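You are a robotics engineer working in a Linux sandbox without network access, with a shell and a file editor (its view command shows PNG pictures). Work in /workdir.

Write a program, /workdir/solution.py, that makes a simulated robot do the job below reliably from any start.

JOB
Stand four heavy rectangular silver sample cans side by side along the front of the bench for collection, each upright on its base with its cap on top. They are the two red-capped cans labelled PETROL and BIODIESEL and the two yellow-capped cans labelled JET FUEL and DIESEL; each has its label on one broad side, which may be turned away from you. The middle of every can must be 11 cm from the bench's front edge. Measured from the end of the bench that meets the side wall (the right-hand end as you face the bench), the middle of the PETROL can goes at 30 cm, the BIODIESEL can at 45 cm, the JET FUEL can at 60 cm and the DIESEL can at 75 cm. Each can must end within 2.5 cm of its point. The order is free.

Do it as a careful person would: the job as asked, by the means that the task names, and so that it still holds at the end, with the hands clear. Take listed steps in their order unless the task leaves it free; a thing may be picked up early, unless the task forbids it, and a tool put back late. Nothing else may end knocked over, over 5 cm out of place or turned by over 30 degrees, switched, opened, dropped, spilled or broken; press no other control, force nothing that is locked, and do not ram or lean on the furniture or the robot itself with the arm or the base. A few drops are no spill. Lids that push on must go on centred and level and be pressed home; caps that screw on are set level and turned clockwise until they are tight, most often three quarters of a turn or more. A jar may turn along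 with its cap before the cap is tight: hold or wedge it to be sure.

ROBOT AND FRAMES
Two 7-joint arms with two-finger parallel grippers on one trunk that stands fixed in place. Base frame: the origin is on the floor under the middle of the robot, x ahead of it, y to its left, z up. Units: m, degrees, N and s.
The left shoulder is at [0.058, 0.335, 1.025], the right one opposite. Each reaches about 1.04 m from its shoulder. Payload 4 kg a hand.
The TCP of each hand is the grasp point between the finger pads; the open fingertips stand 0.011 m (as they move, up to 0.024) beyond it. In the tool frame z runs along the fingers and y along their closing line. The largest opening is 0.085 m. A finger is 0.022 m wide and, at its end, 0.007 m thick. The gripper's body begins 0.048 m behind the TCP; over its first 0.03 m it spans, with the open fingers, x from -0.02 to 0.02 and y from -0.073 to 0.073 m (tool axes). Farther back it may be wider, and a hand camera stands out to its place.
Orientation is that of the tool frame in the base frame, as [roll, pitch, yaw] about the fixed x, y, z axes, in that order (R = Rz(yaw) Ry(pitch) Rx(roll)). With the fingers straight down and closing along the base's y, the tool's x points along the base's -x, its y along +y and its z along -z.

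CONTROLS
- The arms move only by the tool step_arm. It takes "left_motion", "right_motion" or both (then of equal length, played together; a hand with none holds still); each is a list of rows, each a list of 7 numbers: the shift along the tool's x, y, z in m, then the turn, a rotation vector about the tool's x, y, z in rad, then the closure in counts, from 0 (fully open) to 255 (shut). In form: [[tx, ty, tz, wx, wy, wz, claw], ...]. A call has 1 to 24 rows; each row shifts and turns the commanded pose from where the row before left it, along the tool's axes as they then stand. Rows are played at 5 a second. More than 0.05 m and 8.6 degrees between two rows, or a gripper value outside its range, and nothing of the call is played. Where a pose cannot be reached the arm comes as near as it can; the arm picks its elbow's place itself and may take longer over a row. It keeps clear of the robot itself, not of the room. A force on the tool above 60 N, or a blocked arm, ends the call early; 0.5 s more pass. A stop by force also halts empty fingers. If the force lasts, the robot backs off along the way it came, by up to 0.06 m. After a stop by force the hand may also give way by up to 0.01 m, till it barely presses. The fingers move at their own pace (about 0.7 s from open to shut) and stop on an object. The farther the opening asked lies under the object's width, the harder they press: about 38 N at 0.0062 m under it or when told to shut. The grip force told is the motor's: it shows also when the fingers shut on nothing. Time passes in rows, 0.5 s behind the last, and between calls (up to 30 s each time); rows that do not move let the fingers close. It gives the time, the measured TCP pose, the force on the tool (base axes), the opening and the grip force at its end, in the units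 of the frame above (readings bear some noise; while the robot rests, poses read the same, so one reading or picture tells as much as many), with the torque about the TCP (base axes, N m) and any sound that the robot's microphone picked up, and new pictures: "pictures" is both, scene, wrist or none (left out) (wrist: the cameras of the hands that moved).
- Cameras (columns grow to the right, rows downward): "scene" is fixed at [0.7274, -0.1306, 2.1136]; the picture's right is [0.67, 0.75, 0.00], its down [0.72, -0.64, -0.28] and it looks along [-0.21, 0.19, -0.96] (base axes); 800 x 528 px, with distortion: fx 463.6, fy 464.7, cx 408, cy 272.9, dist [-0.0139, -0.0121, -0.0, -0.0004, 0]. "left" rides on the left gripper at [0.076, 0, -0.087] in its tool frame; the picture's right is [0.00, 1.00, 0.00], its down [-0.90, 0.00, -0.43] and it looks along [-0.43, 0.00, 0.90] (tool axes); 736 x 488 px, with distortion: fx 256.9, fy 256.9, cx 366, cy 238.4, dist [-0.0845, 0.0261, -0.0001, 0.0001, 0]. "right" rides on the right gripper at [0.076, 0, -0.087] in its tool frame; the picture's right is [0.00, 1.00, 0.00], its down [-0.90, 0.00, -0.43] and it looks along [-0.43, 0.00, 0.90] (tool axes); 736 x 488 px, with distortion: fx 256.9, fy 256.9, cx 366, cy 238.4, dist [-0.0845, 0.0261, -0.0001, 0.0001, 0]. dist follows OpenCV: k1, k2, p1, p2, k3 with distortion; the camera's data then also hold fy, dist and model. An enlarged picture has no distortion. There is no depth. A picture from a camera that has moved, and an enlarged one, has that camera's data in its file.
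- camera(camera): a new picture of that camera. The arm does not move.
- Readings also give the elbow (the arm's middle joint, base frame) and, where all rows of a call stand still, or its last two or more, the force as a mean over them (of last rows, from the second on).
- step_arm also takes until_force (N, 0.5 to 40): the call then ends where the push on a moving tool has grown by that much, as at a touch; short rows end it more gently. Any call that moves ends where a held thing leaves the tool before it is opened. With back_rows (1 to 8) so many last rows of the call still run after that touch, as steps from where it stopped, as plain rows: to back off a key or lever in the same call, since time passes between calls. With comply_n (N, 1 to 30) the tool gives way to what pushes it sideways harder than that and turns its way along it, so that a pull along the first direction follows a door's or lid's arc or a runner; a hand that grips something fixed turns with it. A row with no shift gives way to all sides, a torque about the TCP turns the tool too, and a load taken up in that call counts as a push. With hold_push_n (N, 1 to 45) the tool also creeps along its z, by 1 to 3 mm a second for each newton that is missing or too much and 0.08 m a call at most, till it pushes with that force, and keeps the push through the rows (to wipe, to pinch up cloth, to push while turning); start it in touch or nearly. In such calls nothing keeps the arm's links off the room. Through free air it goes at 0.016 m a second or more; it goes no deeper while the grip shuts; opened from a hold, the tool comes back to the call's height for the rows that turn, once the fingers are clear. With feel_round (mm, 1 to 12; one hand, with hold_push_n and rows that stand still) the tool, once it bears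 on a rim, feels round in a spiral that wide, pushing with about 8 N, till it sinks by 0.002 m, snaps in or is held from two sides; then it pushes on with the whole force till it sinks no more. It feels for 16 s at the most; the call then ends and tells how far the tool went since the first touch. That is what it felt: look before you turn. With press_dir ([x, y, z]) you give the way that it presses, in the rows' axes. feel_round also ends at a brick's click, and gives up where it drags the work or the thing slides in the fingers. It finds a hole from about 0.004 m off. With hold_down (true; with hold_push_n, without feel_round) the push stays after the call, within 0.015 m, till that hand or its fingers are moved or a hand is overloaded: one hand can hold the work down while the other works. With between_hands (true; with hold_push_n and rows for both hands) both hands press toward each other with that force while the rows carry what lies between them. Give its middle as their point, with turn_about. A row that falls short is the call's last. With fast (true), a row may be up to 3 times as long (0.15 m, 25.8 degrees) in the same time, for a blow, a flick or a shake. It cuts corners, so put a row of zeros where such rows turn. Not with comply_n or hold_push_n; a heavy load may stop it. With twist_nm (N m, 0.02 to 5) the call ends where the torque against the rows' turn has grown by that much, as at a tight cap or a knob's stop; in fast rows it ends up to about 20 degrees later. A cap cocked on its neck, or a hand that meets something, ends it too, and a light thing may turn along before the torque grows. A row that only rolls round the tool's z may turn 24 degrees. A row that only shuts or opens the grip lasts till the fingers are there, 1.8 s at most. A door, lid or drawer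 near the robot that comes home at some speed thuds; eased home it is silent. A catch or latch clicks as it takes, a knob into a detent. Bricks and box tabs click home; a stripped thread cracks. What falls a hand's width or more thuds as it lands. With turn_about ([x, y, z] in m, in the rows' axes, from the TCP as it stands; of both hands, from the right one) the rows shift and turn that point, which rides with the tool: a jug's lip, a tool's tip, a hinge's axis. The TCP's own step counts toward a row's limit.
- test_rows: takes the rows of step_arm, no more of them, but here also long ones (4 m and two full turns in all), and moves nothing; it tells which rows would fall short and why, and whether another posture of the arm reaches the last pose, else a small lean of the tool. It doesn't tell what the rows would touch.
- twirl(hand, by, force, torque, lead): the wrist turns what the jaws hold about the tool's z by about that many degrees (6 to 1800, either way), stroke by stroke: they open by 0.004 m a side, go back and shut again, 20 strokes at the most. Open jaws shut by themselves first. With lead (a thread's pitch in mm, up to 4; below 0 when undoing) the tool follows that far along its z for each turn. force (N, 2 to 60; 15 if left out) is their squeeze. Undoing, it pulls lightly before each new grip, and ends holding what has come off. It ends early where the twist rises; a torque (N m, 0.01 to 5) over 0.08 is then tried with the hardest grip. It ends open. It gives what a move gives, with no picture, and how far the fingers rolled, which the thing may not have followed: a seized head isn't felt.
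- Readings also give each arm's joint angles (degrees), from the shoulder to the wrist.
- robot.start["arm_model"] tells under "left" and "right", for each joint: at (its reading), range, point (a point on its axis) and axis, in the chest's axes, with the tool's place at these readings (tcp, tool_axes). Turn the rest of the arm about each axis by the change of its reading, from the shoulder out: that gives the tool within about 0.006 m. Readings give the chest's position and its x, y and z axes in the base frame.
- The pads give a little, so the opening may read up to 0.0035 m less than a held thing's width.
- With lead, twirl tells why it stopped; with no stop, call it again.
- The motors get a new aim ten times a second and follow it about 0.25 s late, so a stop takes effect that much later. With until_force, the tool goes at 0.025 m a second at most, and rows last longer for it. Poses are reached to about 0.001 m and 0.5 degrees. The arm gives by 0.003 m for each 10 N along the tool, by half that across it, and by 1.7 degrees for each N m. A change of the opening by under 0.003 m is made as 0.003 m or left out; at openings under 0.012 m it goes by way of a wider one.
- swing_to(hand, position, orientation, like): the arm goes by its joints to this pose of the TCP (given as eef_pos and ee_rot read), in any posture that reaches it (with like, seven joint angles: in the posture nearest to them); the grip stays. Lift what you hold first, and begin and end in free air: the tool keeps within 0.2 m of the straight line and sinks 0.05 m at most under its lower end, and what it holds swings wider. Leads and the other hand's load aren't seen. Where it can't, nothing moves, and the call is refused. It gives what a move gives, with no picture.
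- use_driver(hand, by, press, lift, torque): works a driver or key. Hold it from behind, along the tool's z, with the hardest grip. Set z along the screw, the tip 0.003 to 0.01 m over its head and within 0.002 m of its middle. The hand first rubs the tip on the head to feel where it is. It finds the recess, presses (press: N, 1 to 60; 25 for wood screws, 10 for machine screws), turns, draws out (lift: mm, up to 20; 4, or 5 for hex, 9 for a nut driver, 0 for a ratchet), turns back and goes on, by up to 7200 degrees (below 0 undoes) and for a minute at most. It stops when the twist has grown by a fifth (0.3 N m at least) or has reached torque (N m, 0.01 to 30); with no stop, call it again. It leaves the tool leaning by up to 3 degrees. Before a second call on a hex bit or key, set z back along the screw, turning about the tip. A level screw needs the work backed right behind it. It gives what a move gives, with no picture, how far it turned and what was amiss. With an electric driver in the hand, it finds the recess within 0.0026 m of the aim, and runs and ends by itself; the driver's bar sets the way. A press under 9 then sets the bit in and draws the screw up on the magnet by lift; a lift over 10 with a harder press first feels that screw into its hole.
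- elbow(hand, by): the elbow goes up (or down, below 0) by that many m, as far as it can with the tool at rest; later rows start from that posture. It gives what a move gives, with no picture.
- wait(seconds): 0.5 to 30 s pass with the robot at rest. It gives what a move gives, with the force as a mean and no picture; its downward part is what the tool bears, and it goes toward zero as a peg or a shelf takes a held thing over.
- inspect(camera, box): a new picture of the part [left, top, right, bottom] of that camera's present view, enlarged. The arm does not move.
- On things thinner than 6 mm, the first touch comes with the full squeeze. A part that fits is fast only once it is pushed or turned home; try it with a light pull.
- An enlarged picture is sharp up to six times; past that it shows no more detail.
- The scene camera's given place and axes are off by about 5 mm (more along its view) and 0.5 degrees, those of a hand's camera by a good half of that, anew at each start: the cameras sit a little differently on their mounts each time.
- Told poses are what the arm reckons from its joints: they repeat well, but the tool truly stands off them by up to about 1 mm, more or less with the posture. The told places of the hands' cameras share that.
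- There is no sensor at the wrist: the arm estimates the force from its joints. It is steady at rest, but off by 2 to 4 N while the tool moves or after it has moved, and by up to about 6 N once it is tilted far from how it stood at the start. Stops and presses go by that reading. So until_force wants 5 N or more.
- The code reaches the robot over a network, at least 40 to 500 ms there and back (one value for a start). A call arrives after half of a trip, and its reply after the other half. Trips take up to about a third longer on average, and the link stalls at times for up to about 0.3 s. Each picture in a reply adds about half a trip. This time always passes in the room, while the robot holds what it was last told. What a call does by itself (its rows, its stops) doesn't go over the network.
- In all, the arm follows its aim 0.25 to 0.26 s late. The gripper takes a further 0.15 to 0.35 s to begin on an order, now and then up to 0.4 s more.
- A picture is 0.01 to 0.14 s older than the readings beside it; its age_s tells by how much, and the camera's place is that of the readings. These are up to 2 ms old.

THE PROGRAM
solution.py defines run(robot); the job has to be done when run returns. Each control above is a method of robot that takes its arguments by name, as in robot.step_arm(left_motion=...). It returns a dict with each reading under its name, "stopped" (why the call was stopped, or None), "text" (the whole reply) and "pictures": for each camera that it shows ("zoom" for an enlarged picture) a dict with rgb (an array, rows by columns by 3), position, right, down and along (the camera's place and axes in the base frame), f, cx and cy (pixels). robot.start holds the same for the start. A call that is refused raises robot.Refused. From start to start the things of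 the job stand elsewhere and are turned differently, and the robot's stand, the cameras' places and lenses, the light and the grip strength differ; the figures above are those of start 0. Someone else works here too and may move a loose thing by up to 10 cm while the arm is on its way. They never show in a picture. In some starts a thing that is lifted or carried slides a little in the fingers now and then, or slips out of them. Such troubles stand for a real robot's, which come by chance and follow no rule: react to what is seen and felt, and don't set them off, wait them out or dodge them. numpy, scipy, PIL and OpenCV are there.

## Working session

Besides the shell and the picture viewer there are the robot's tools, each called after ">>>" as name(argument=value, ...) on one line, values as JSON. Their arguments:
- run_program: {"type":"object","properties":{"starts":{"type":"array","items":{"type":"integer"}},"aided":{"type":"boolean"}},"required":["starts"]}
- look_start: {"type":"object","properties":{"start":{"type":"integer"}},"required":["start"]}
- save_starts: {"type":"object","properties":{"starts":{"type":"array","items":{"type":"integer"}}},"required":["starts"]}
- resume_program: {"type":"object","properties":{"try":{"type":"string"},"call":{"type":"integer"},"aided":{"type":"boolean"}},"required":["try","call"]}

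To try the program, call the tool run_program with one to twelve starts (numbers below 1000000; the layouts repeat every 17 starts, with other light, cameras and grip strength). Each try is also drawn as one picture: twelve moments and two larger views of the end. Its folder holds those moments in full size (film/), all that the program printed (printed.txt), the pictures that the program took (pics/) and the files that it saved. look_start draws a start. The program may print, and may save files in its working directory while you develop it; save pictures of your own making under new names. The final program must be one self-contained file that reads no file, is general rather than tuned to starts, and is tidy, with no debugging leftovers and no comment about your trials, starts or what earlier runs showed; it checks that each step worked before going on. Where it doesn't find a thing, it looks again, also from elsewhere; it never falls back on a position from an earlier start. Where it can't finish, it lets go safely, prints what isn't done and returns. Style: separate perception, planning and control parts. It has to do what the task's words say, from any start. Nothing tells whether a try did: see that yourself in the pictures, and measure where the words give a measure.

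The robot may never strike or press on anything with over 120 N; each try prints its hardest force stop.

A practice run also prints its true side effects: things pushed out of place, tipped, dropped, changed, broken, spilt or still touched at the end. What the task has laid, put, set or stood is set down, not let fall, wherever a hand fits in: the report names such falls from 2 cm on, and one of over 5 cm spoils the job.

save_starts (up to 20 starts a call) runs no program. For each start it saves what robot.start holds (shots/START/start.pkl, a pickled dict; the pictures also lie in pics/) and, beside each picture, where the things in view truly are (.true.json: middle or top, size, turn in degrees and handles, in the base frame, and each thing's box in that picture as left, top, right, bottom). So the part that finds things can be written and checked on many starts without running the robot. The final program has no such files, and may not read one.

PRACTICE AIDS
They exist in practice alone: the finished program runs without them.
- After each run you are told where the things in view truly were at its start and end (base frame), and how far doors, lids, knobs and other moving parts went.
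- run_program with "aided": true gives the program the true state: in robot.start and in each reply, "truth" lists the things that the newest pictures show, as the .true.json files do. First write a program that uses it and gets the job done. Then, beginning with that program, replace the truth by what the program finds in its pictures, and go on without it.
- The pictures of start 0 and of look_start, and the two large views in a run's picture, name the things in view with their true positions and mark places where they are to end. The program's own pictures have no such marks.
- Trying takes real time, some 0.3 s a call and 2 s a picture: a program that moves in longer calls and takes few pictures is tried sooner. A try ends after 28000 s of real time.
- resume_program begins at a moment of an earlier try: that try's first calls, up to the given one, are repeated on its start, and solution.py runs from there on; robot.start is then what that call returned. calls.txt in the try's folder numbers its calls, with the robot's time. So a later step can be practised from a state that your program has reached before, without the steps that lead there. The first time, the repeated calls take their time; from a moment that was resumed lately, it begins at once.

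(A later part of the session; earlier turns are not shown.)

View /workdir/dev/m0.png

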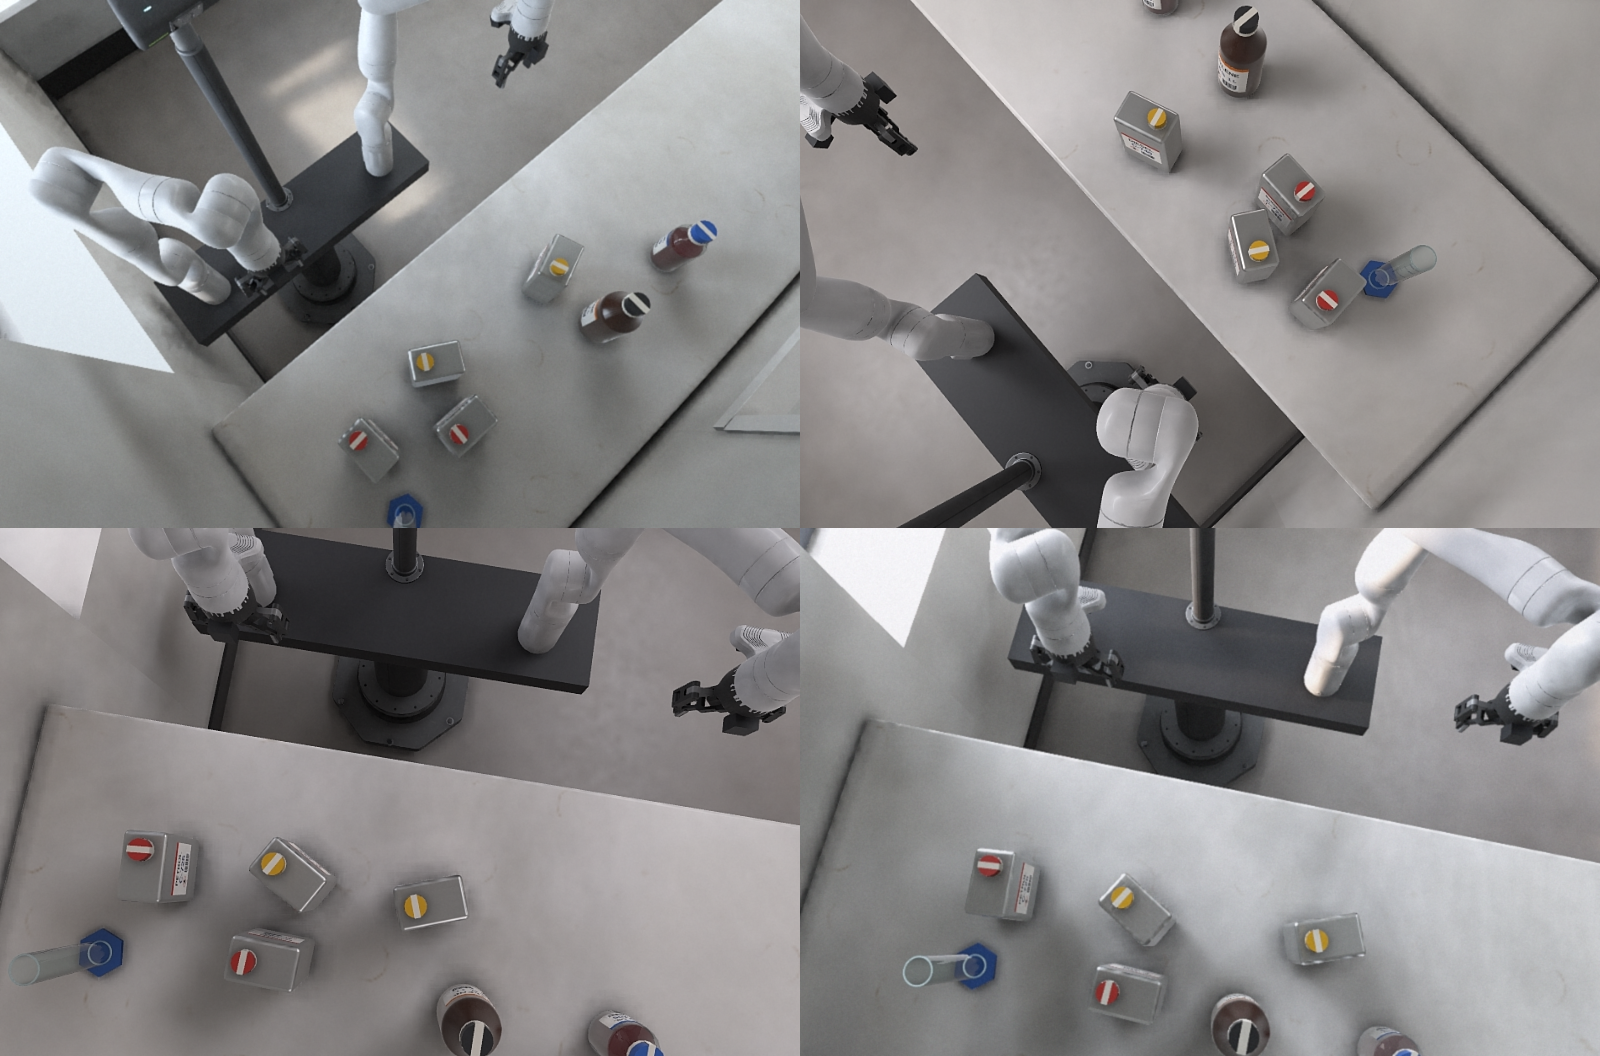

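View /workdir/dev/m1.png

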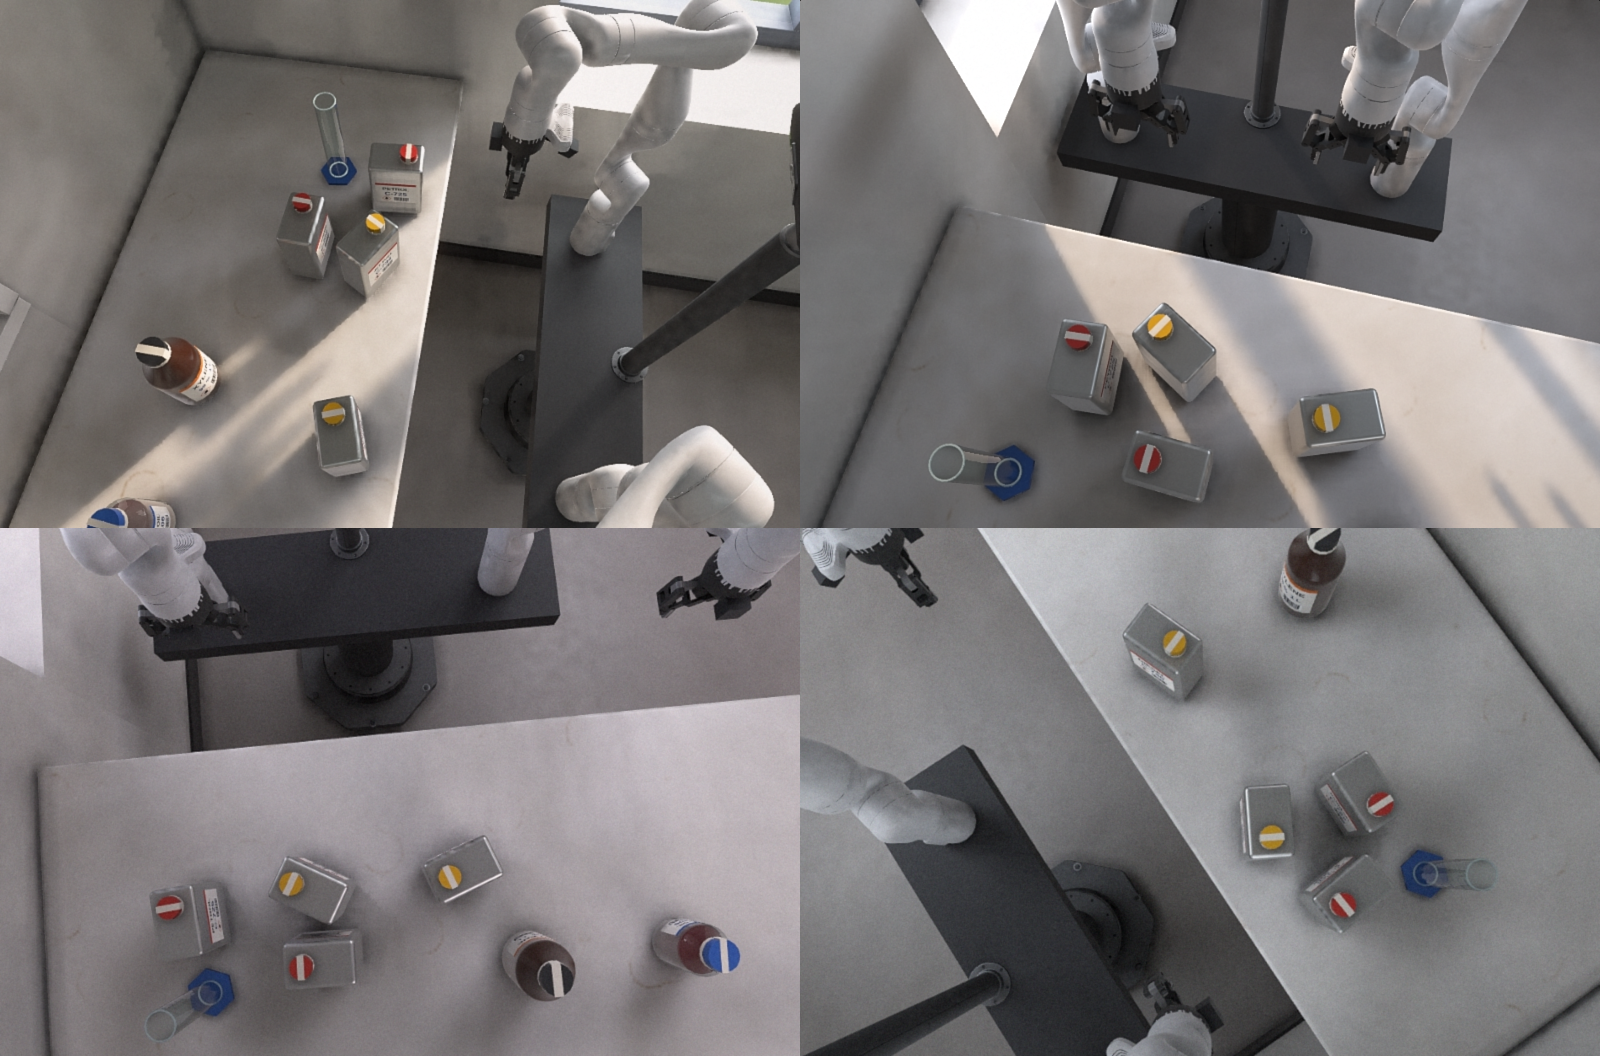

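View /workdir/dev/m2.png

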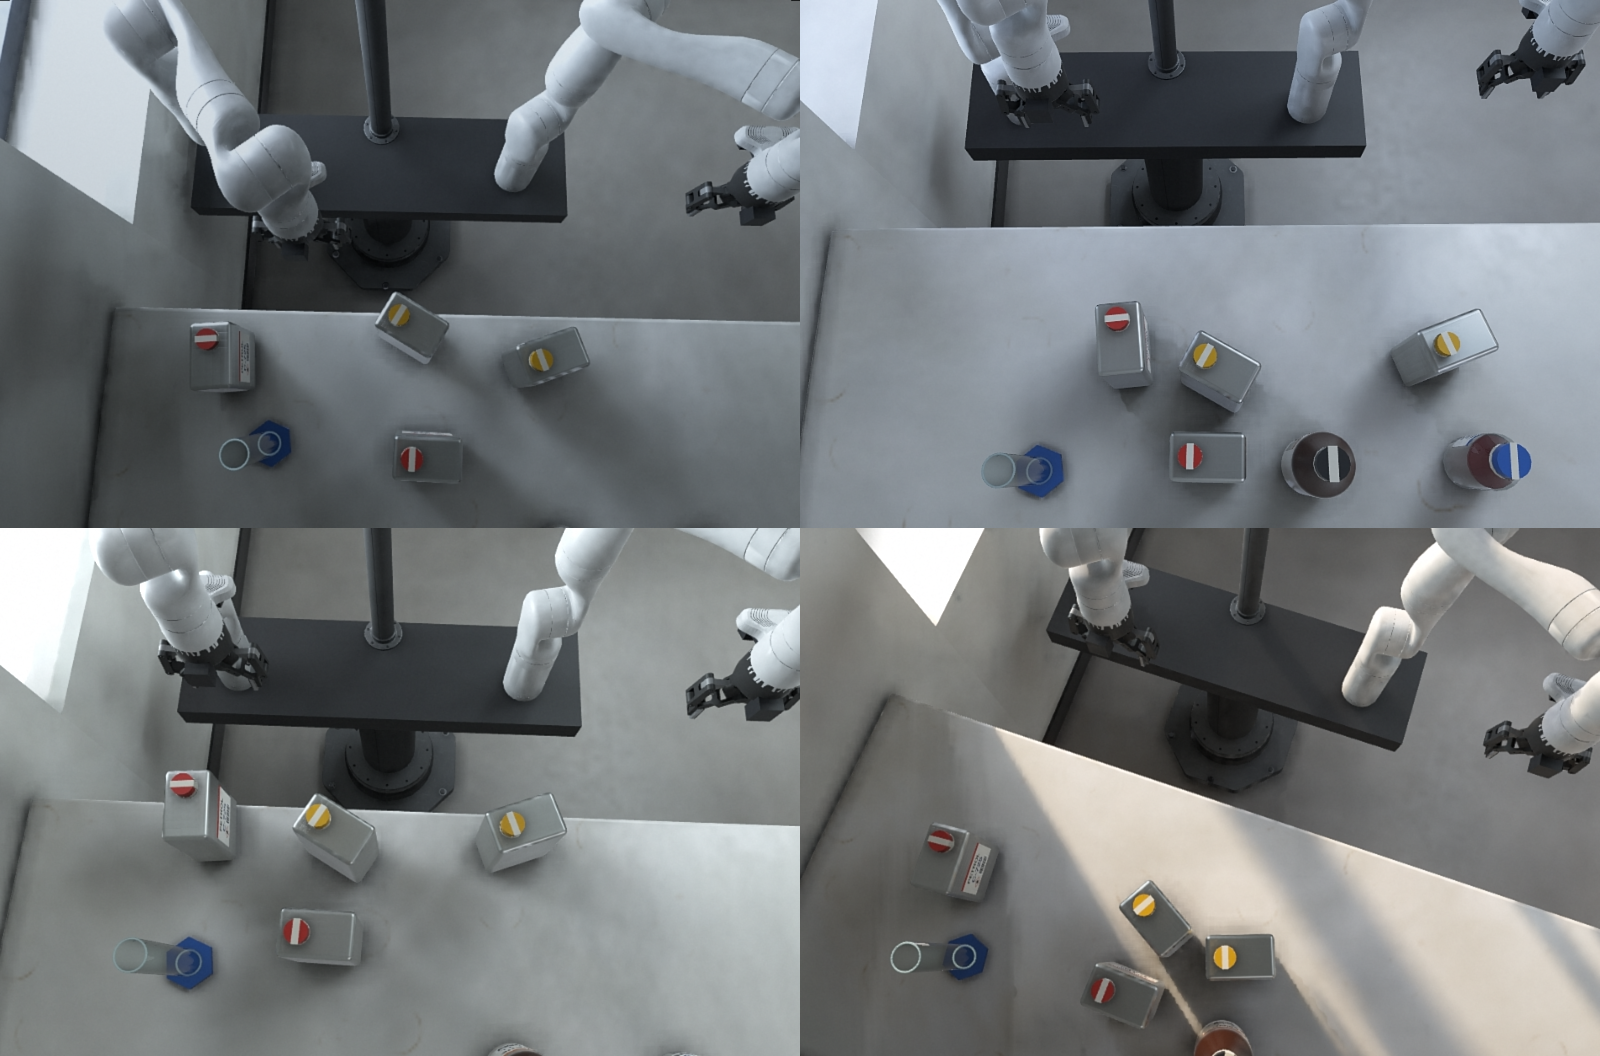

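View /workdir/dev/m3.png

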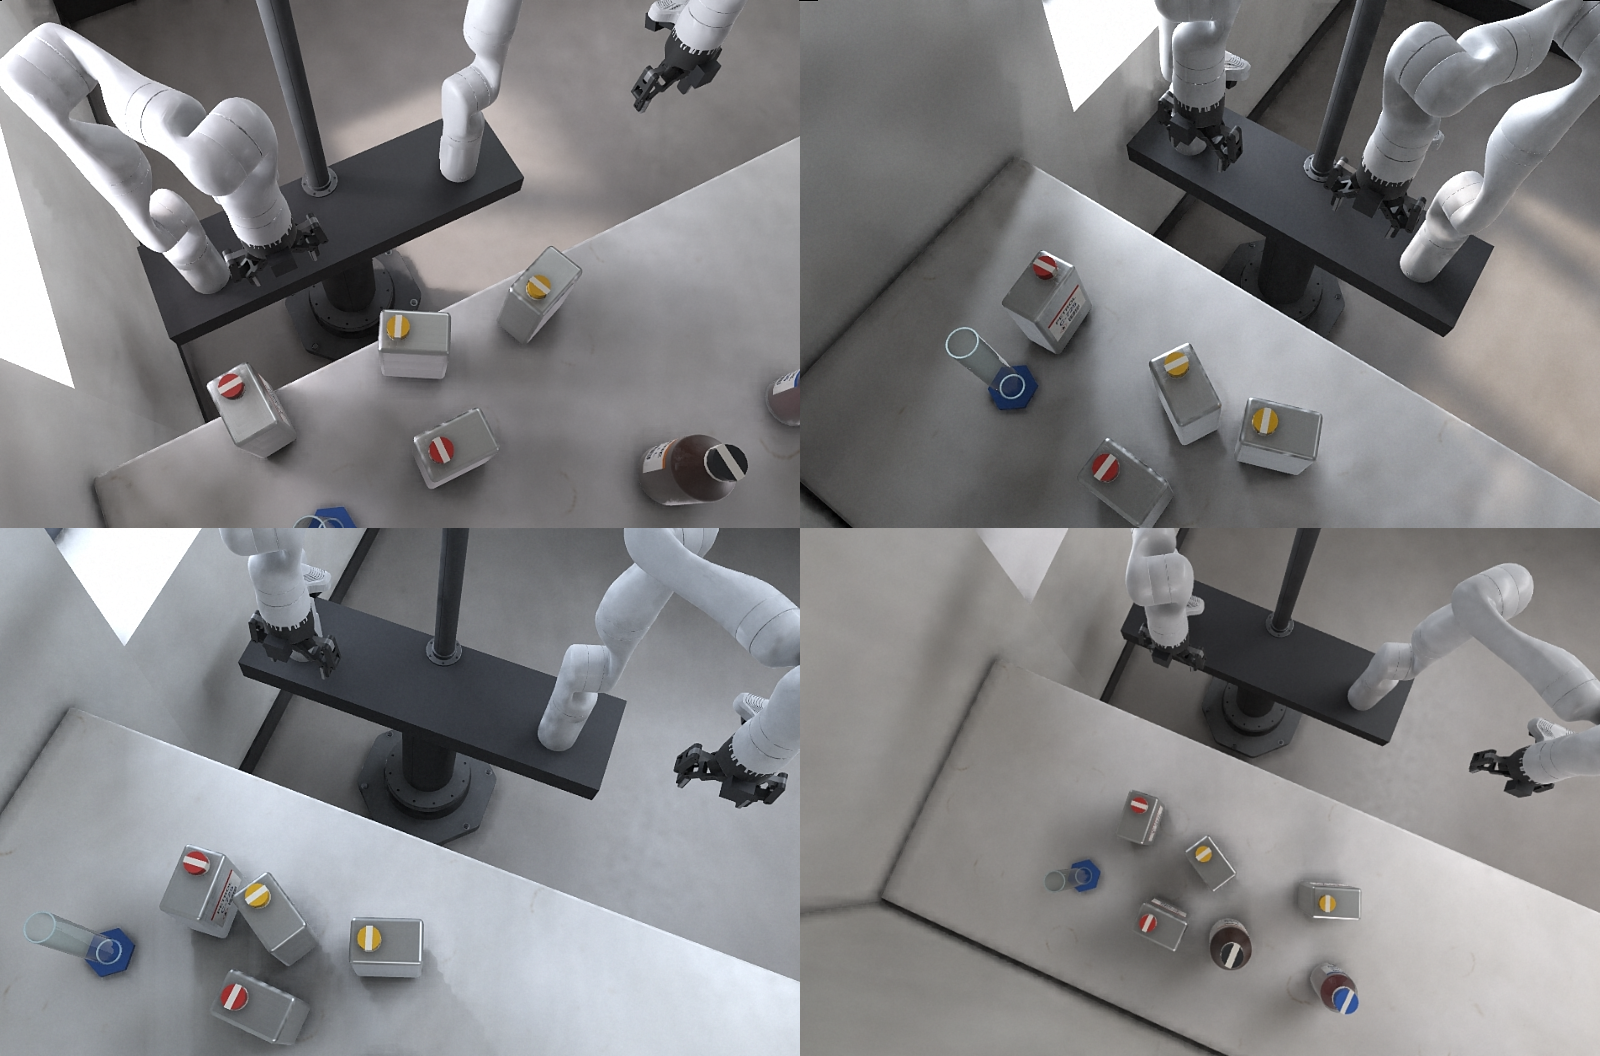

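>>> look_start(start=8)

```text
clock: 0.0
left_eef_pos: [0.2963, 0.5887, 1.2034]
left_ee_rot: [-180.0, 0.0, 179.8]
left_contact_force: [0.0, 0.0, 0.0]
left_ft_torque: [0.0, 0.0, 0.0]
left_grip_width: 0.0852
left_grip_force: 0.1
left_joint angles: [-35.9, 5.7, 14.0, 71.6, -1.5, 102.8, -130.3]
left_elbow: [0.0919, 0.3601, 1.443]
right_eef_pos: [0.3652, -0.0883, 1.2034]
right_ee_rot: [-179.9, 0.1, -179.9]
right_contact_force: [0.0, 0.0, 0.0]
right_ft_torque: [0.0, 0.0, 0.0]
right_grip_width: 0.0852
right_grip_force: 0.0
right_joint angles: [36.1, 11.7, -2.9, 64.4, 0.7, 104.0, 141.3]
right_elbow: [0.1319, -0.2842, 1.437]
chest position: [0.0001, 0.0001, 1.0247]
chest axes: [[1.0, 0.0, 0.0], [0.0, 1.0, 0.0], [0.0, 0.0, 1.0]]
pictures: runs/002_start8/pics/000_scene.png, runs/002_start8/pics/000_right.png, runs/002_start8/pics/000_left.png
```

View /workdir/runs/002_start8/pics/000_scene.png

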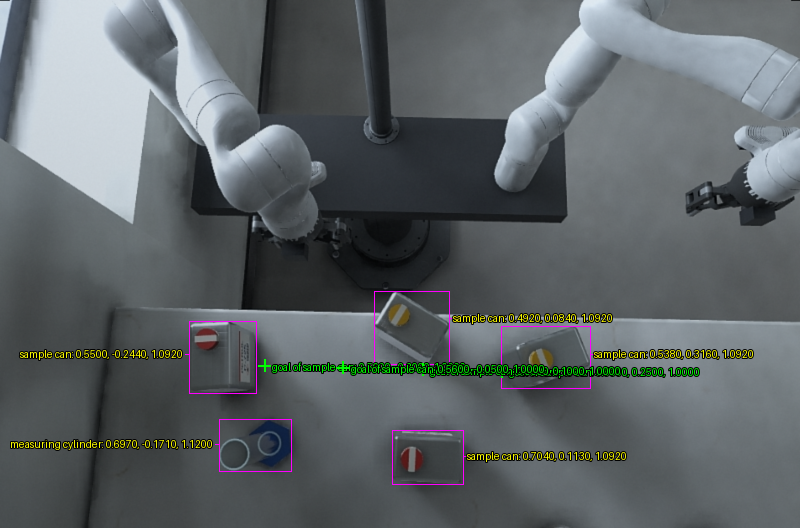

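```bash
cd /workdir; cat > dev/common.py <<'EOF'
import numpy as np, cv2, json, pickle
from scipy.spatial.transform import Rotation as Rot
def load(i): return pickle.load(open(f'/workdir/shots/{i}/start.pkl','rb'))
def truth(i): return json.load(open(f'/workdir/shots/{i}/pics/000_scene.true.json'))['things']
def loadpic(path):
    p=json.load(open(path[:-4]+'.json')); p['rgb']=cv2.imread(path)[...,::-1].copy(); return p
def KD(p):
    K=np.array([[p['f'],0,p['cx']],[0,p.get('fy',p['f']),p['cy']],[0,0,1.]]); D=np.array(p.get('dist',np.zeros(5)),float)
    R=np.array([p['right'],p['down'],p['along']],float); return K,D,R,np.array(p['position'],float)
def proj(p,X):
    K,D,R,c=KD(p); X=np.asarray(X,float); q=(X.reshape(-1,3)-c)@R.T
    return cv2.projectPoints(q,np.zeros(3),np.zeros(3),K,D)[0].reshape(X.shape[:-1]+(2,))
def back(p,uv,z):
    K,D,R,c=KD(p); n=cv2.undistortPoints(np.asarray(uv,float).reshape(-1,1,2),K,D).reshape(-1,2)
    d=np.c_[n,np.ones(len(n))]@R; return c+d*((z-c[2])/d[:,2])[:,None]
def ortho(p,z,x0=0.3,x1=1.3,y0=-0.7,y1=0.8,res=0.002):
    xs=np.arange(x1,x0,-res); ys=np.arange(y1,y0,-res)
    X=np.stack(np.broadcast_arrays(xs[:,None],ys[None,:],z),-1)
    uv=proj(p,X).astype(np.float32)
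    return cv2.remap(p['rgb'],uv[...,0],uv[...,1],cv2.INTER_LINEAR)
EOF
cat > dev/t1.py <<'EOF'
from common import *
ims=[]
for i in range(17):
    o=ortho(load(i)['pictures']['scene'],1.0,res=0.004)
    for x in (0.45,):
        r=int((1.3-x)/0.004); o[r,::6]=(255,0,0)
    for y in (-0.5,):
        c=int((0.8-y)/0.004); o[::6,c]=(255,0,0)
    cv2.putText(o,str(i),(5,20),0,0.7,(0,255,0),2); ims.append(o)
while len(ims)<20: ims.append(ims[0]*0)
cv2.imwrite('o.png',np.vstack([np.hstack(ims[k*4:k*4+4]) for k in range(5)])[...,::-1])
EOF
cd dev; python3 t1.py
```

```text
(no output)
```

View /workdir/dev/o.png

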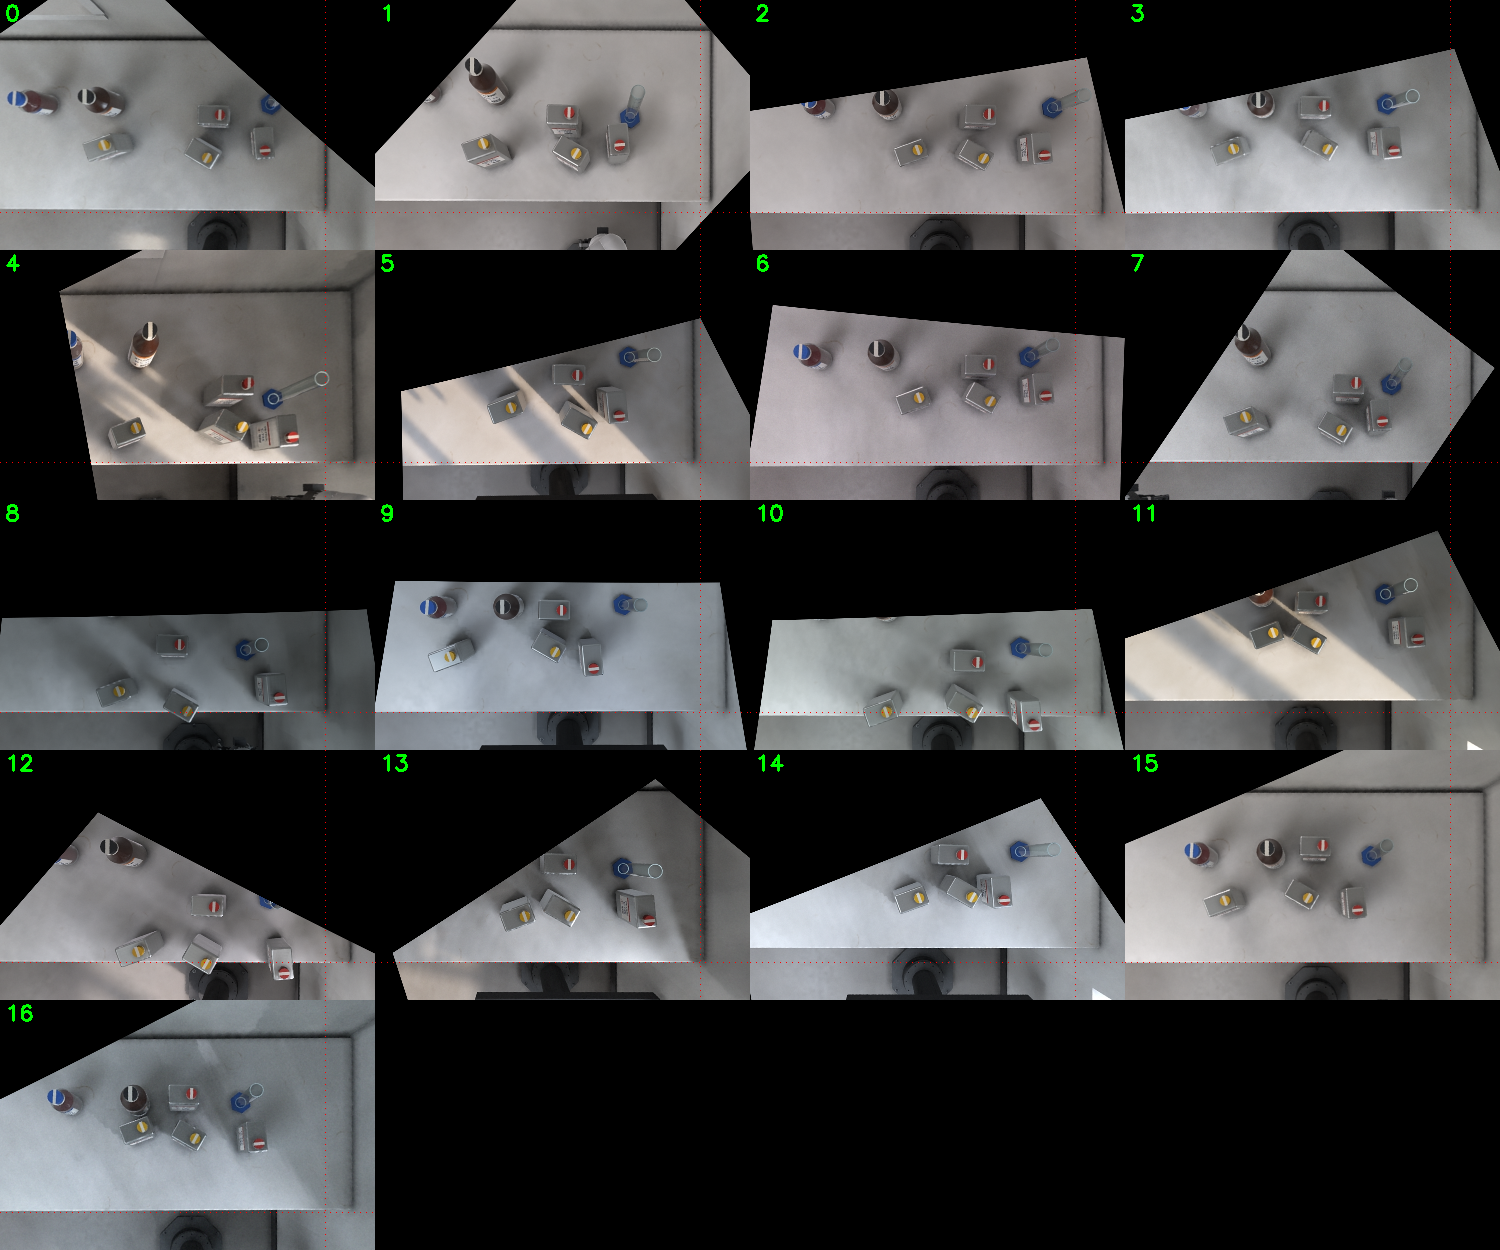

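```bash
cd /workdir; cat > dev/explib.py <<'EOF'
import numpy as np, cv2, math
from scipy.spatial.transform import Rotation as Rot
np.set_printoptions(precision=4,suppress=True,linewidth=160)
def KD(p):
    K=np.array([[p['f'],0,p['cx']],[0,p.get('fy',p['f']),p['cy']],[0,0,1.]]); D=np.array(p.get('dist',np.zeros(5)),float)
    R=np.array([p['right'],p['down'],p['along']],float); return K,D,R,np.array(p['position'],float)
def proj(p,X):
    K,D,R,c=KD(p); X=np.asarray(X,float); q=(X.reshape(-1,3)-c)@R.T
    return cv2.projectPoints(q,np.zeros(3),np.zeros(3),K,D)[0].reshape(X.shape[:-1]+(2,))
def tool(az,tilt,flip=False):
    # fingers point toward azimuth az, tilt degrees from straight down; camera on top unless flip
    a,t=np.radians([az,tilt]); z=np.array([np.cos(a)*np.sin(t),np.sin(a)*np.sin(t),-np.cos(t)])
    x=np.array([np.cos(a)*np.cos(t),np.sin(a)*np.cos(t),np.sin(t)])
    if flip: x=-x
    return np.c_[x,np.cross(z,x),z]
class Arm:
    def __init__(s,robot,side):
        s.r=robot; s.side=side; s.last=robot.start; s.claw=0
    def pose(s):
        return np.array(s.last[s.side+'_eef_pos']),Rot.from_euler('xyz',s.last[s.side+'_ee_rot'],degrees=True).as_matrix()
    def rows(s,p,R,step=0.045,turn=8.0,claw=None):
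        p0,R0=s.pose(); R=R0 if R is None else R
        w=Rot.from_matrix(R0.T@R).as_rotvec(); d=np.asarray(p)-p0
        n=max(1,math.ceil(np.linalg.norm(d)/step),math.ceil(np.degrees(np.linalg.norm(w))/turn))
        out=[]
        for k in range(n):
            Rk=R0@Rot.from_rotvec(w*k/n).as_matrix()
            out.append([*map(float,Rk.T@d/n),*map(float,w/n),s.claw if claw is None else claw])
        return out
    def step(s,rows,tag='',**kw):
        s.last=s.r.step_arm(**{s.side+'_motion':rows},**kw); s.show(tag); return s.last
    def show(s,tag=''):
        l=s.last; g=lambda k:l[s.side+'_'+k]
        print(tag,'t',l['clock'],g('eef_pos'),g('ee_rot'),'F',g('contact_force'),'T',g('ft_torque'),'w',g('grip_width'),g('grip_force'),'q',g('joint angles'),'el',g('elbow'),l['stopped'])
    def go(s,p,R=None,tag='',step=0.045,turn=8.0,**kw):
        rows=s.rows(p,R,step,turn)
        while len(rows)>24:
            s.step(rows[:24],tag); rows=s.rows(p,R,step,turn)
        return s.step(rows,tag,**kw)
    def grip(s,c,**kw):
        s.claw=c; return s.step([[0,0,0,0,0,0,c]],'grip',**kw)
    def wait(s,t=0.6):
        s.last=s.r.wait(seconds=t); s.show('wait')
def zoom(robot,cam,pic,X,half):
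    u,v=proj(pic,np.array(X)); H,W=pic['rgb'].shape[:2]; hw=half*W/H
    b=[int(max(0,u-hw)),int(max(0,v-half)),int(min(W,u+hw)),int(min(H,v+half))]
    return robot.inspect(camera=cam,box=b)
EOF
cat > dev/e1.py <<'EOF'
def run(robot):
    s=robot.start; T=s['truth']; print(T)
    cans=[t for t in (T['things'] if isinstance(T,dict) else T) if t['name']=='sample can']
    for c in cans[:4]:
        r=zoom(robot,'scene',s['pictures']['scene'],c['centre'],50)
    print(r['text']); print({k:v for k,v in r['pictures']['zoom'].items() if k!='rgb'},r['pictures']['zoom']['rgb'].shape)
    A=Arm(robot,'right')
    c=np.array([0.724,-0.231,1.145]); 
    R=tool(5,35,True)
    A.go([0.45,-0.2,1.33],R,pictures='both')
    A.go(c-0.12*R[:,2],R,pictures='both')
    A.go(c-0.06*R[:,2],R,pictures='both')
    A.wait()
    A.go(c,R,step=0.015,until_force=8,pictures='both')
    print(A.last['text'])
    A.wait()
    A.grip(255,pictures='both'); print(A.last['text'])
    A.wait()
    A.go(c+[0,0,0.015],R,step=0.005,pictures='both')
    A.wait()
    A.go(c+[-0.16,0.03,0.015],R,step=0.03,pictures='both')
    A.wait()
    A.go(c+[-0.16,0.03,-0.005],R,step=0.005,until_force=8,pictures='both'); print(A.last['text'])
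    A.wait()
    A.grip(0)
    A.go(A.pose()[0]-0.1*R[:,2],R,pictures='both')
EOF
cat dev/explib.py dev/e1.py > solution.py
```

```text
(no output)
```

>>> run_program(starts=[0], aided=true)

```text
start 0: the program ran to its end; ended at 32 s after 20 calls; force stops 0; side effects: none; picture: runs/003_start0/film.png
truly, at the start (base frame, m): sample can middle [0.706, 0.334, 1.092], turned -70.0 degrees; sample can middle [0.724, -0.231, 1.092], turned -175.0 degrees; sample can middle [0.686, -0.017, 1.092], turned -120.0 degrees; sample can middle [0.819, -0.056, 1.092], turned -92.0 degrees
truly, at the end (base frame, m): sample can middle [0.706, 0.334, 1.092], turned -70.0 degrees; sample can middle [0.57, -0.2, 1.092], turned -175.0 degrees; sample can middle [0.686, -0.017, 1.092], turned -120.0 degrees; sample can middle [0.819, -0.056, 1.092], turned -92.0 degrees; measuring cylinder middle [0.877, -0.272, 1.12], turned -82.0 degrees
, 2.0, 63.0, 1.8, 56.9, 175.3] el [0.2412, -0.3011, 1.4029] None
wait t 21.5 [0.7251, -0.2312, 1.1559] [180.0, 34.5, -175.0] F [2.9, -0.7, -9.3] T [0.15, 0.32, 0.13] w 0.07 37.9 q [10.7, 25.7, 2.0, 62.9, 1.8, 56.9, 175.3] el [0.241, -0.3011, 1.4041] None
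 t 23.6 [0.563, -0.2002, 1.1623] [-179.9, 35.2, -175.1] F [2.4, -0.7, -9.2] T [0.03, 0.33, 0.22] w 0.07 37.4 q [18.8, 4.4, -0.6, 90.9, 10.8, 51.0, 161.3] el [0.0921, -0.3252, 1.444] None
wait t 25.2 [0.5635, -0.2004, 1.1623] [-179.9, 35.2, -175.1] F [2.3, -0.6, -9.3] T [0.01, 0.32, 0.21] w 0.07 37.5 q [18.7, 4.4, -0.5, 90.9, 10.8, 50.9, 161.4] el [0.0921, -0.3252, 1.444] None
 t 27.0 [0.5629, -0.2008, 1.151] [180.0, 35.4, -175.1] F [1.7, -1.6, -4.7] T [0.19, 0.36, 0.27] w 0.07 37.6 q [18.6, 4.4, -0.7, 93.0, 11.1, 48.6, 160.8] el [0.0921, -0.3252, 1.444] stopped in row 5 (right hand): the force on the tool changed by as much as was asked; the commanded pose now lies on the row's line, as far along as the tool got
clock: 27.0
left_eef_pos: [0.3092, 0.5756, 1.2032]
left_ee_rot: [180.0, -0.1, -180.0]
left_contact_force: [-0.4, -1.2, 0.5]
left_ft_torque: [-0.02, -0.08, -0.04]
left_grip_width: 0.0851
left_grip_force: 0.0
left_joint angles: [-23.6, 5.7, 24.9, 72.0, -2.4, 102.9, -132.2]
left_elbow: [0.0989, 0.3531, 1.4429]
right_eef_pos: [0.5629, -0.2008, 1.151]
right_ee_rot: [180.0, 35.4, -175.1]
right_contact_force: [1.7, -1.6, -4.7]
right_ft_torque: [0.19, 0.36, 0.27]
right_grip_width: 0.07
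right_grip_force: 37.6
right_joint angles: [18.6, 4.4, -0.7, 93.0, 11.1, 48.6, 160.8]
right_elbow: [0.0921, -0.3252, 1.444]
right joints allow a turn about the tool's z of: [340.0, -10.0]
chest position: [0.0001, 0.0001, 1.0247]
chest axes: [[1.0, 0.0, -0.0001], [0.0, 1.0, 0.0001], [0.0001, -0.0001, 1.0]]
stopped in row 5 (right hand): the force on the tool changed by as much as was asked; the commanded pose now lies on the row's line, as far along as the tool got
wait t 28.6 [0.5633, -0.2009, 1.1511] [180.0, 35.3, -175.1] F [1.7, -1.6, -5.5] T [0.18, 0.41, 0.28] w 0.07 37.9 q [18.5, 4.5, -0.7, 92.9, 11.1, 48.7, 160.9] el [0.0929, -0.3249, 1.4439] None
grip t 30.0 [0.5633, -0.2009, 1.1513] [180.0, 35.3, -175.1] F [3.3, -1.3, 1.2] T [0.13, 0.34, 0.33] w 0.0851 0.1 q [18.5, 4.5, -0.7, 92.9, 11.1, 48.6, 160.9] el [0.0929, -0.3249, 1.4439] None
 t 31.4 [0.5067, -0.2057, 1.2339] [179.9, 35.0, -175.2] F [3.1, -1.8, 0.4] T [0.18, 0.31, 0.26] w 0.0851 0.0 q [19.5, -2.8, -2.1, 85.0, 10.4, 64.3, 161.5] el [0.042, -0.342, 1.4449] None
```

```bash
cd /workdir/runs/003_start0; ls . pics; head -c 5000 printed.txt | cut -c1-400; cat calls.txt | cut -c1-150
```

```text
.:
calls.txt
film
film.png
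pics
printed.txt
solution.py

pics:
000_left.json
000_left.png
000_right.json
000_right.png
000_scene.json
000_scene.png
001_zoom.json
001_zoom.png
002_zoom.json
002_zoom.png
003_zoom.json
003_zoom.png
004_zoom.json
004_zoom.png
005_right.json
005_right.png
005_scene.json
005_scene.png
006_right.json
006_right.png
006_scene.json
006_scene.png
007_right.json
007_right.png
007_scene.json
007_scene.png
009_right.json
009_right.png
009_scene.json
009_scene.png
011_right.json
011_right.png
011_scene.json
011_scene.png
013_right.json
013_right.png
013_scene.json
013_scene.png
015_right.json
015_right.png
015_scene.json
015_scene.png
017_right.json
017_right.png
017_scene.json
017_scene.png
020_right.json
020_right.png
020_scene.json
020_scene.png
[{'name': 'sample can', 'centre': [0.706, 0.334, 1.092], 'size': [0.11, 0.07, 0.185], 'yaw': -70.0, 'tilt': 0, 'foot_top_z': [1.0, 1.185]}, {'name': 'sample can', 'centre': [0.724, -0.231, 1.092], 'size': [0.11, 0.07, 0.185], 'yaw': -175.0, 'tilt': 0, 'foot_top_z': [1.0, 1.185]}, {'name': 'sample can', 'centre': [0.686, -0.017, 1.092], 'size': [0.11, 0.07, 0.185], 'yaw': -120.0, 'tilt': 0, 'foot_t
5.22 times; it has an f, cx and cy of its own
{'position': array([ 0.7274, -0.1306,  2.1136]), 'right': array([0.6651, 0.7468, 0.    ]), 'down': array([ 0.7159, -0.6376, -0.2844]), 'along': array([-0.2124,  0.1892, -0.9587]), 'f': 2418.6, 'cx': 111.3, 'cy': -500.7, 'age_s': 0.034} (525, 800, 3)
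 t 3.3 [0.4504, -0.2003, 1.3299] [-179.9, 35.0, -175.0] F [2.7, 0.9, -0.2] T [-0.2, 0.21, 0.08] w 0.0851 0.1 q [29.5, -5.4, 1.2, 69.0, 13.4, 83.8, 159.1] el [0.0279, -0.3539, 1.4439] None
 t 6.2 [0.655, -0.2352, 1.2446] [-179.9, 35.2, -175.1] F [3.3, -0.4, 1.2] T [0.0, 0.32, 0.18] w 0.0851 0.1 q [12.8, 16.2, 3.2, 61.2, 2.2, 67.5, 174.8] el [0.176, -0.3091, 1.4291] None
 t 8.4 [0.6898, -0.2347, 1.1934] [179.6, 34.9, -174.8] F [2.6, -1.1, 1.1] T [0.08, 0.4, 0.34] w 0.0851 0.0 q [11.0, 20.4, 2.5, 64.4, 1.1, 60.4, 176.1] el [0.205, -0.3069, 1.419] None
wait t 10.1 [0.6898, -0.2346, 1.1934] [179.6, 34.9, -174.8] F [2.6, -1.0, 1.1] T [0.08, 0.4, 0.33] w 0.0851 0.1 q [11.0, 20.4, 2.5, 64.4, 1.1, 60.4, 176.1] el [0.205, -0.3069, 1.419] None
 t 13.5 [0.7207, -0.2311, 1.1517] [-179.9, 35.0, -175.0] F [3.9, -1.2, 2.6] T [0.19, 0.52, 0.24] w 0.0851 0.1 q [11.0, 24.8, 2.2, 65.5, 2.0, 54.8, 175.0] el [0.234, -0.3021, 1.4071] stopped in row 4 (right hand): the force on the tool changed by as much as was asked; the commanded pose now lies on the row's line, as far along as the tool got
clock: 13.5
left_eef_pos: [0.3091, 0.5757, 1.2032]
left_ee_rot: [180.0, -0.1, -180.0]
left_contact_force: [-1.3, 1.6, -0.2]
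left_ft_torque: [-0.36, -0.22, 0.12]
left_grip_width: 0.0851
left_grip_force: 0.0
left_joint angles: [-23.6, 5.7, 24.9, 72.0, -2.4, 102.9, -132.3]
left_elbow: [0.099, 0.3529, 1.4431]
right_eef_pos: [0.7207, -0.2311, 1.1517]
right_ee_rot: [-179.9, 35.0, -175.0]
right_contact_force: [3.9, -1.2, 2.6]
right_ft_torque: [0.19, 0.52, 0.24]
right_grip_width: 0.0851
right_grip_force: 0.1
right_joint angles: [11.0, 24.8, 2.2, 65.5, 2.0, 54.8, 175.0]
right_elbow: [0.234, -0.3021, 1.4071]
right joints allow a turn about the tool's z of: [360.0, 0.0]
chest position: [0.0, 0.0001, 1.0247]
chest axes: [[1.0, 0.0, 0.0], [0.0, 1.0, 0.0], [0.0, 0.0, 1.0]]
stopped in row 4 (right hand): the force on the tool changed by as much as was asked; the commanded pose now lies on the row's line, as far along as the tool got
wait t 15.1 [0.7194, -0.2317, 1.151] [-179.9, 35.1, -175.1] F [3.8, -1.3, 0.8] T [0.15, 0.53, 0.22] w 0.0851 0.0 q [10.9, 24.5, 2.2, 66.1, 2.0, 54.4, 175.0] el [0.2331, -0.3021, 1.4081] None
grip t 17.2 [0.7194, -0.2313, 1.1511] [-180.0, 35.2, -175.0] F [3.9, -1.3, 1.1] T [0.3, 0.3, 0.23] w 0.07 37.5 q [10.9, 24.5, 2.2, 66.1, 2.0, 54.3, 175.0] el [0.232, -0.3022, 1.4079] None
clock: 17.2
left_eef_pos: [0.3091, 0.5757, 1.2032]
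left_ee_rot: [180.0, -0.1, -180.0]
left_contact_force: [-1.4, 1.6, -0.2]
left_mean force: [-1.31, 1.63, -0.2]
left_ft_torque: [-0.35, -0.23, 0.13]
left_grip_width: 0.0851
left_grip_force: 0.0
left_joint angles: [-23.6, 5.7, 24.9, 72.0, -2.4, 102.9, -132.2]
left_elbow: [0.099, 0.3529, 1.4431]
right_eef_pos: [0.7194, -0.2313, 1.1511]
right_ee_rot: [-180.0, 35.2, -175.0]
right_contact_force: [3.9, -1.3, 1.1]
right_mean force: [4.05, -1.31, 0.88]
right_ft_torque: [0.3, 0.3, 0.23]
right_grip_width: 0.07
right_grip_force: 37.5
right_joint angles: [10.9, 24.5, 2.2, 66.1, 2.0, 54.3, 175.0]
right_elbow: [0.232, -0.3022, 1.4079]
right joints allow a turn about the tool's z of: [360.0, 0.0]
chest position: [0.0, 0.0001, 1.0247]
chest axes: [[1.0, 0.0, 0.0], [0.0, 1.0, 0.0], [0.0, 0.0, 1.0]]
wait t 18.8 [0.7193, -0.2312, 1.1512] [-180.0, 35.1, -175.0] F [2.9, -1.0, 2.0] T [0.2, 0.75, 0.1] w 0.07 37.6 q [10.9, 24.5, 2.1, 66.1, 2.0, 54.3, 175.1] el [0.232, -0.3022, 1.4079] None
 t 19.9 [0.7252, -0.2312, 1.1545] [-180.0, 34.4, -175.1] F [2.7, -1.4, -9.5] T [0.24, 0.23, 0.18] w 0.07 37.5 q [10.7, 25.8, 2.0, 63.0, 1.8, 56.9, 175.3] el [0.2412, -0.3011, 1.4029] None
wait t 21.5 [0.7251, -0.2312, 1.1559] [180.0, 34.5, -175.0] F [2.9, -0.7, -9.3] T [0.15, 0.32, 0.13] w 0.07 37.9 q [10.7, 25.7, 2.0, 62.9, 1.8, 56.9, 175.3] el [0.241, -0.3011, 1.4041] None
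 t 23.6 [0.563, -0.2002, 1.1623] [-179.9, 35.2, -175.1] F [2.4, -0.7, -9.2] T [0.03, 0.33, 0.22] w 0.07 37.4 q [18.8, 4.4, -0.6, 90.9, 10.8, 51.0, 161.3] el [0.0921, -0.3252, 1.444] None
wait t 25.2 [0.5635, -0.2004, 1.1623] [-179.9, 35.2, -175.1] F [2.3, -0.6, -9.3] T [0.01, 0.32, 0.21] w 0.07 37.5 q [18.7, 4.4, -0.5, 90.9, 10.8, 50.
1 0.2 s inspect
2 0.6 s inspect
3 1.0 s inspect
4 1.3 s inspect
5 3.3 s step_arm
6 6.2 s step_arm
7 8.4 s step_arm
8 10.1 s wait
9 13.5 s step_arm
10 15.1 s wait
11 17.2 s step_arm
12 18.8 s wait
13 19.9 s step_arm
14 21.5 s wait
15 23.6 s step_arm
16 25.2 s wait
17 27.0 s step_arm
18 28.6 s wait
19 30.0 s step_arm
20 31.4 s step_arm
```

View /workdir/runs/003_start0/film.png

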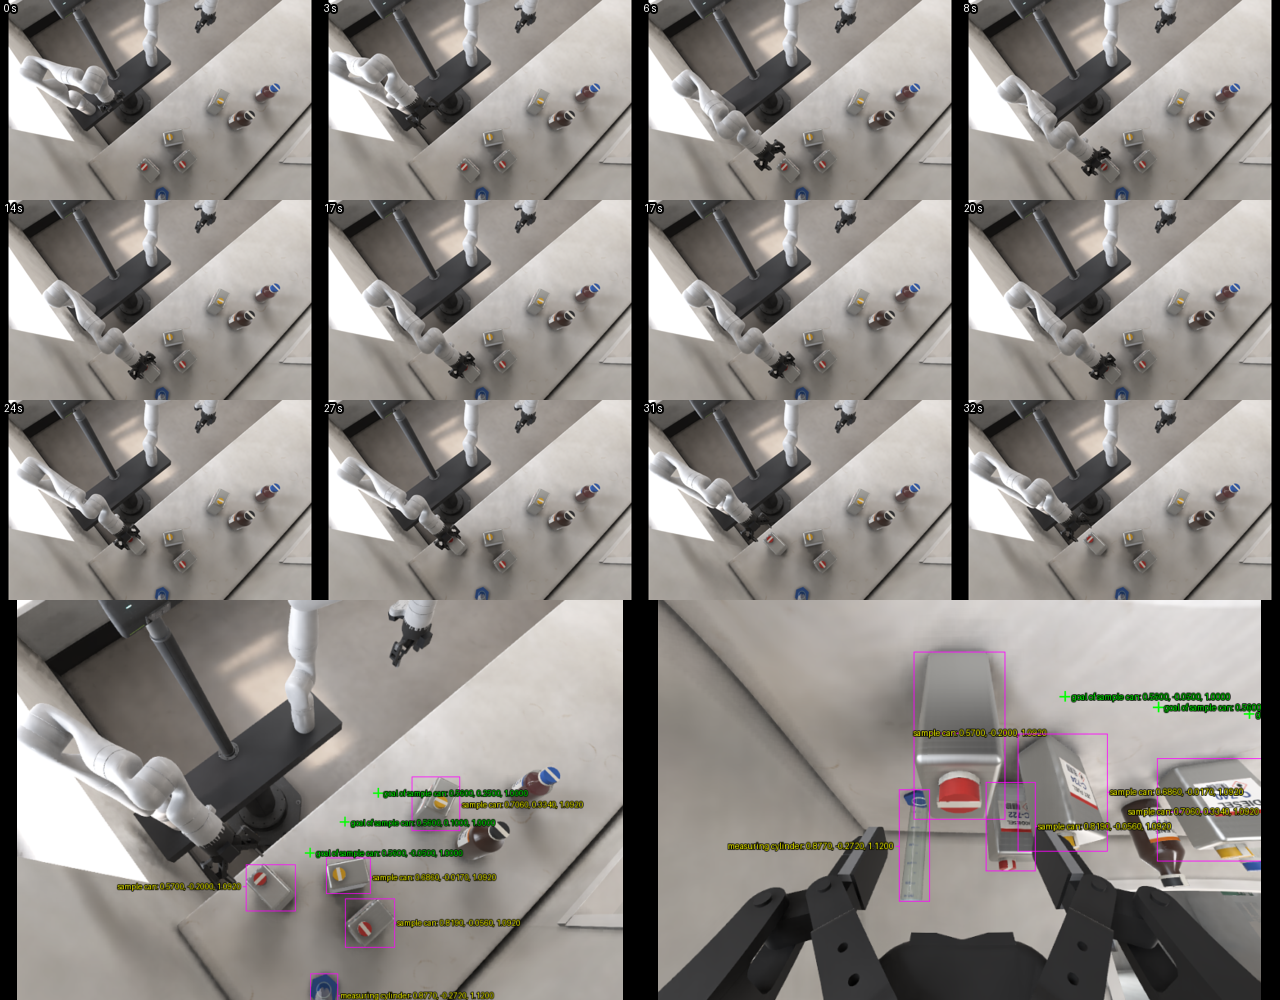

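```bash
cd /workdir/dev; cat > mont.py <<'EOF'
import sys,cv2,numpy as np
def mont(ims,out,cols=2,w=700):
    ims=[cv2.imread(i) if isinstance(i,str) else i for i in ims]
    h=int(w*0.663); g=[cv2.resize(i,(w,h),interpolation=cv2.INTER_AREA) for i in ims]
    while len(g)%cols: g.append(g[0]*0)
    cv2.imwrite(out,np.vstack([np.hstack(g[k:k+cols]) for k in range(0,len(g),cols)]))
if __name__=='__main__':
    mont(sys.argv[3:],'/workdir/dev/o.png',int(sys.argv[1]),int(sys.argv[2]))
EOF
P=../runs/003_start0/pics; python3 mont.py 2 700 $P/001_zoom.png $P/002_zoom.png $P/004_zoom.png $P/005_right.png $P/006_right.png $P/011_right.png
```

```text
(no output)
```

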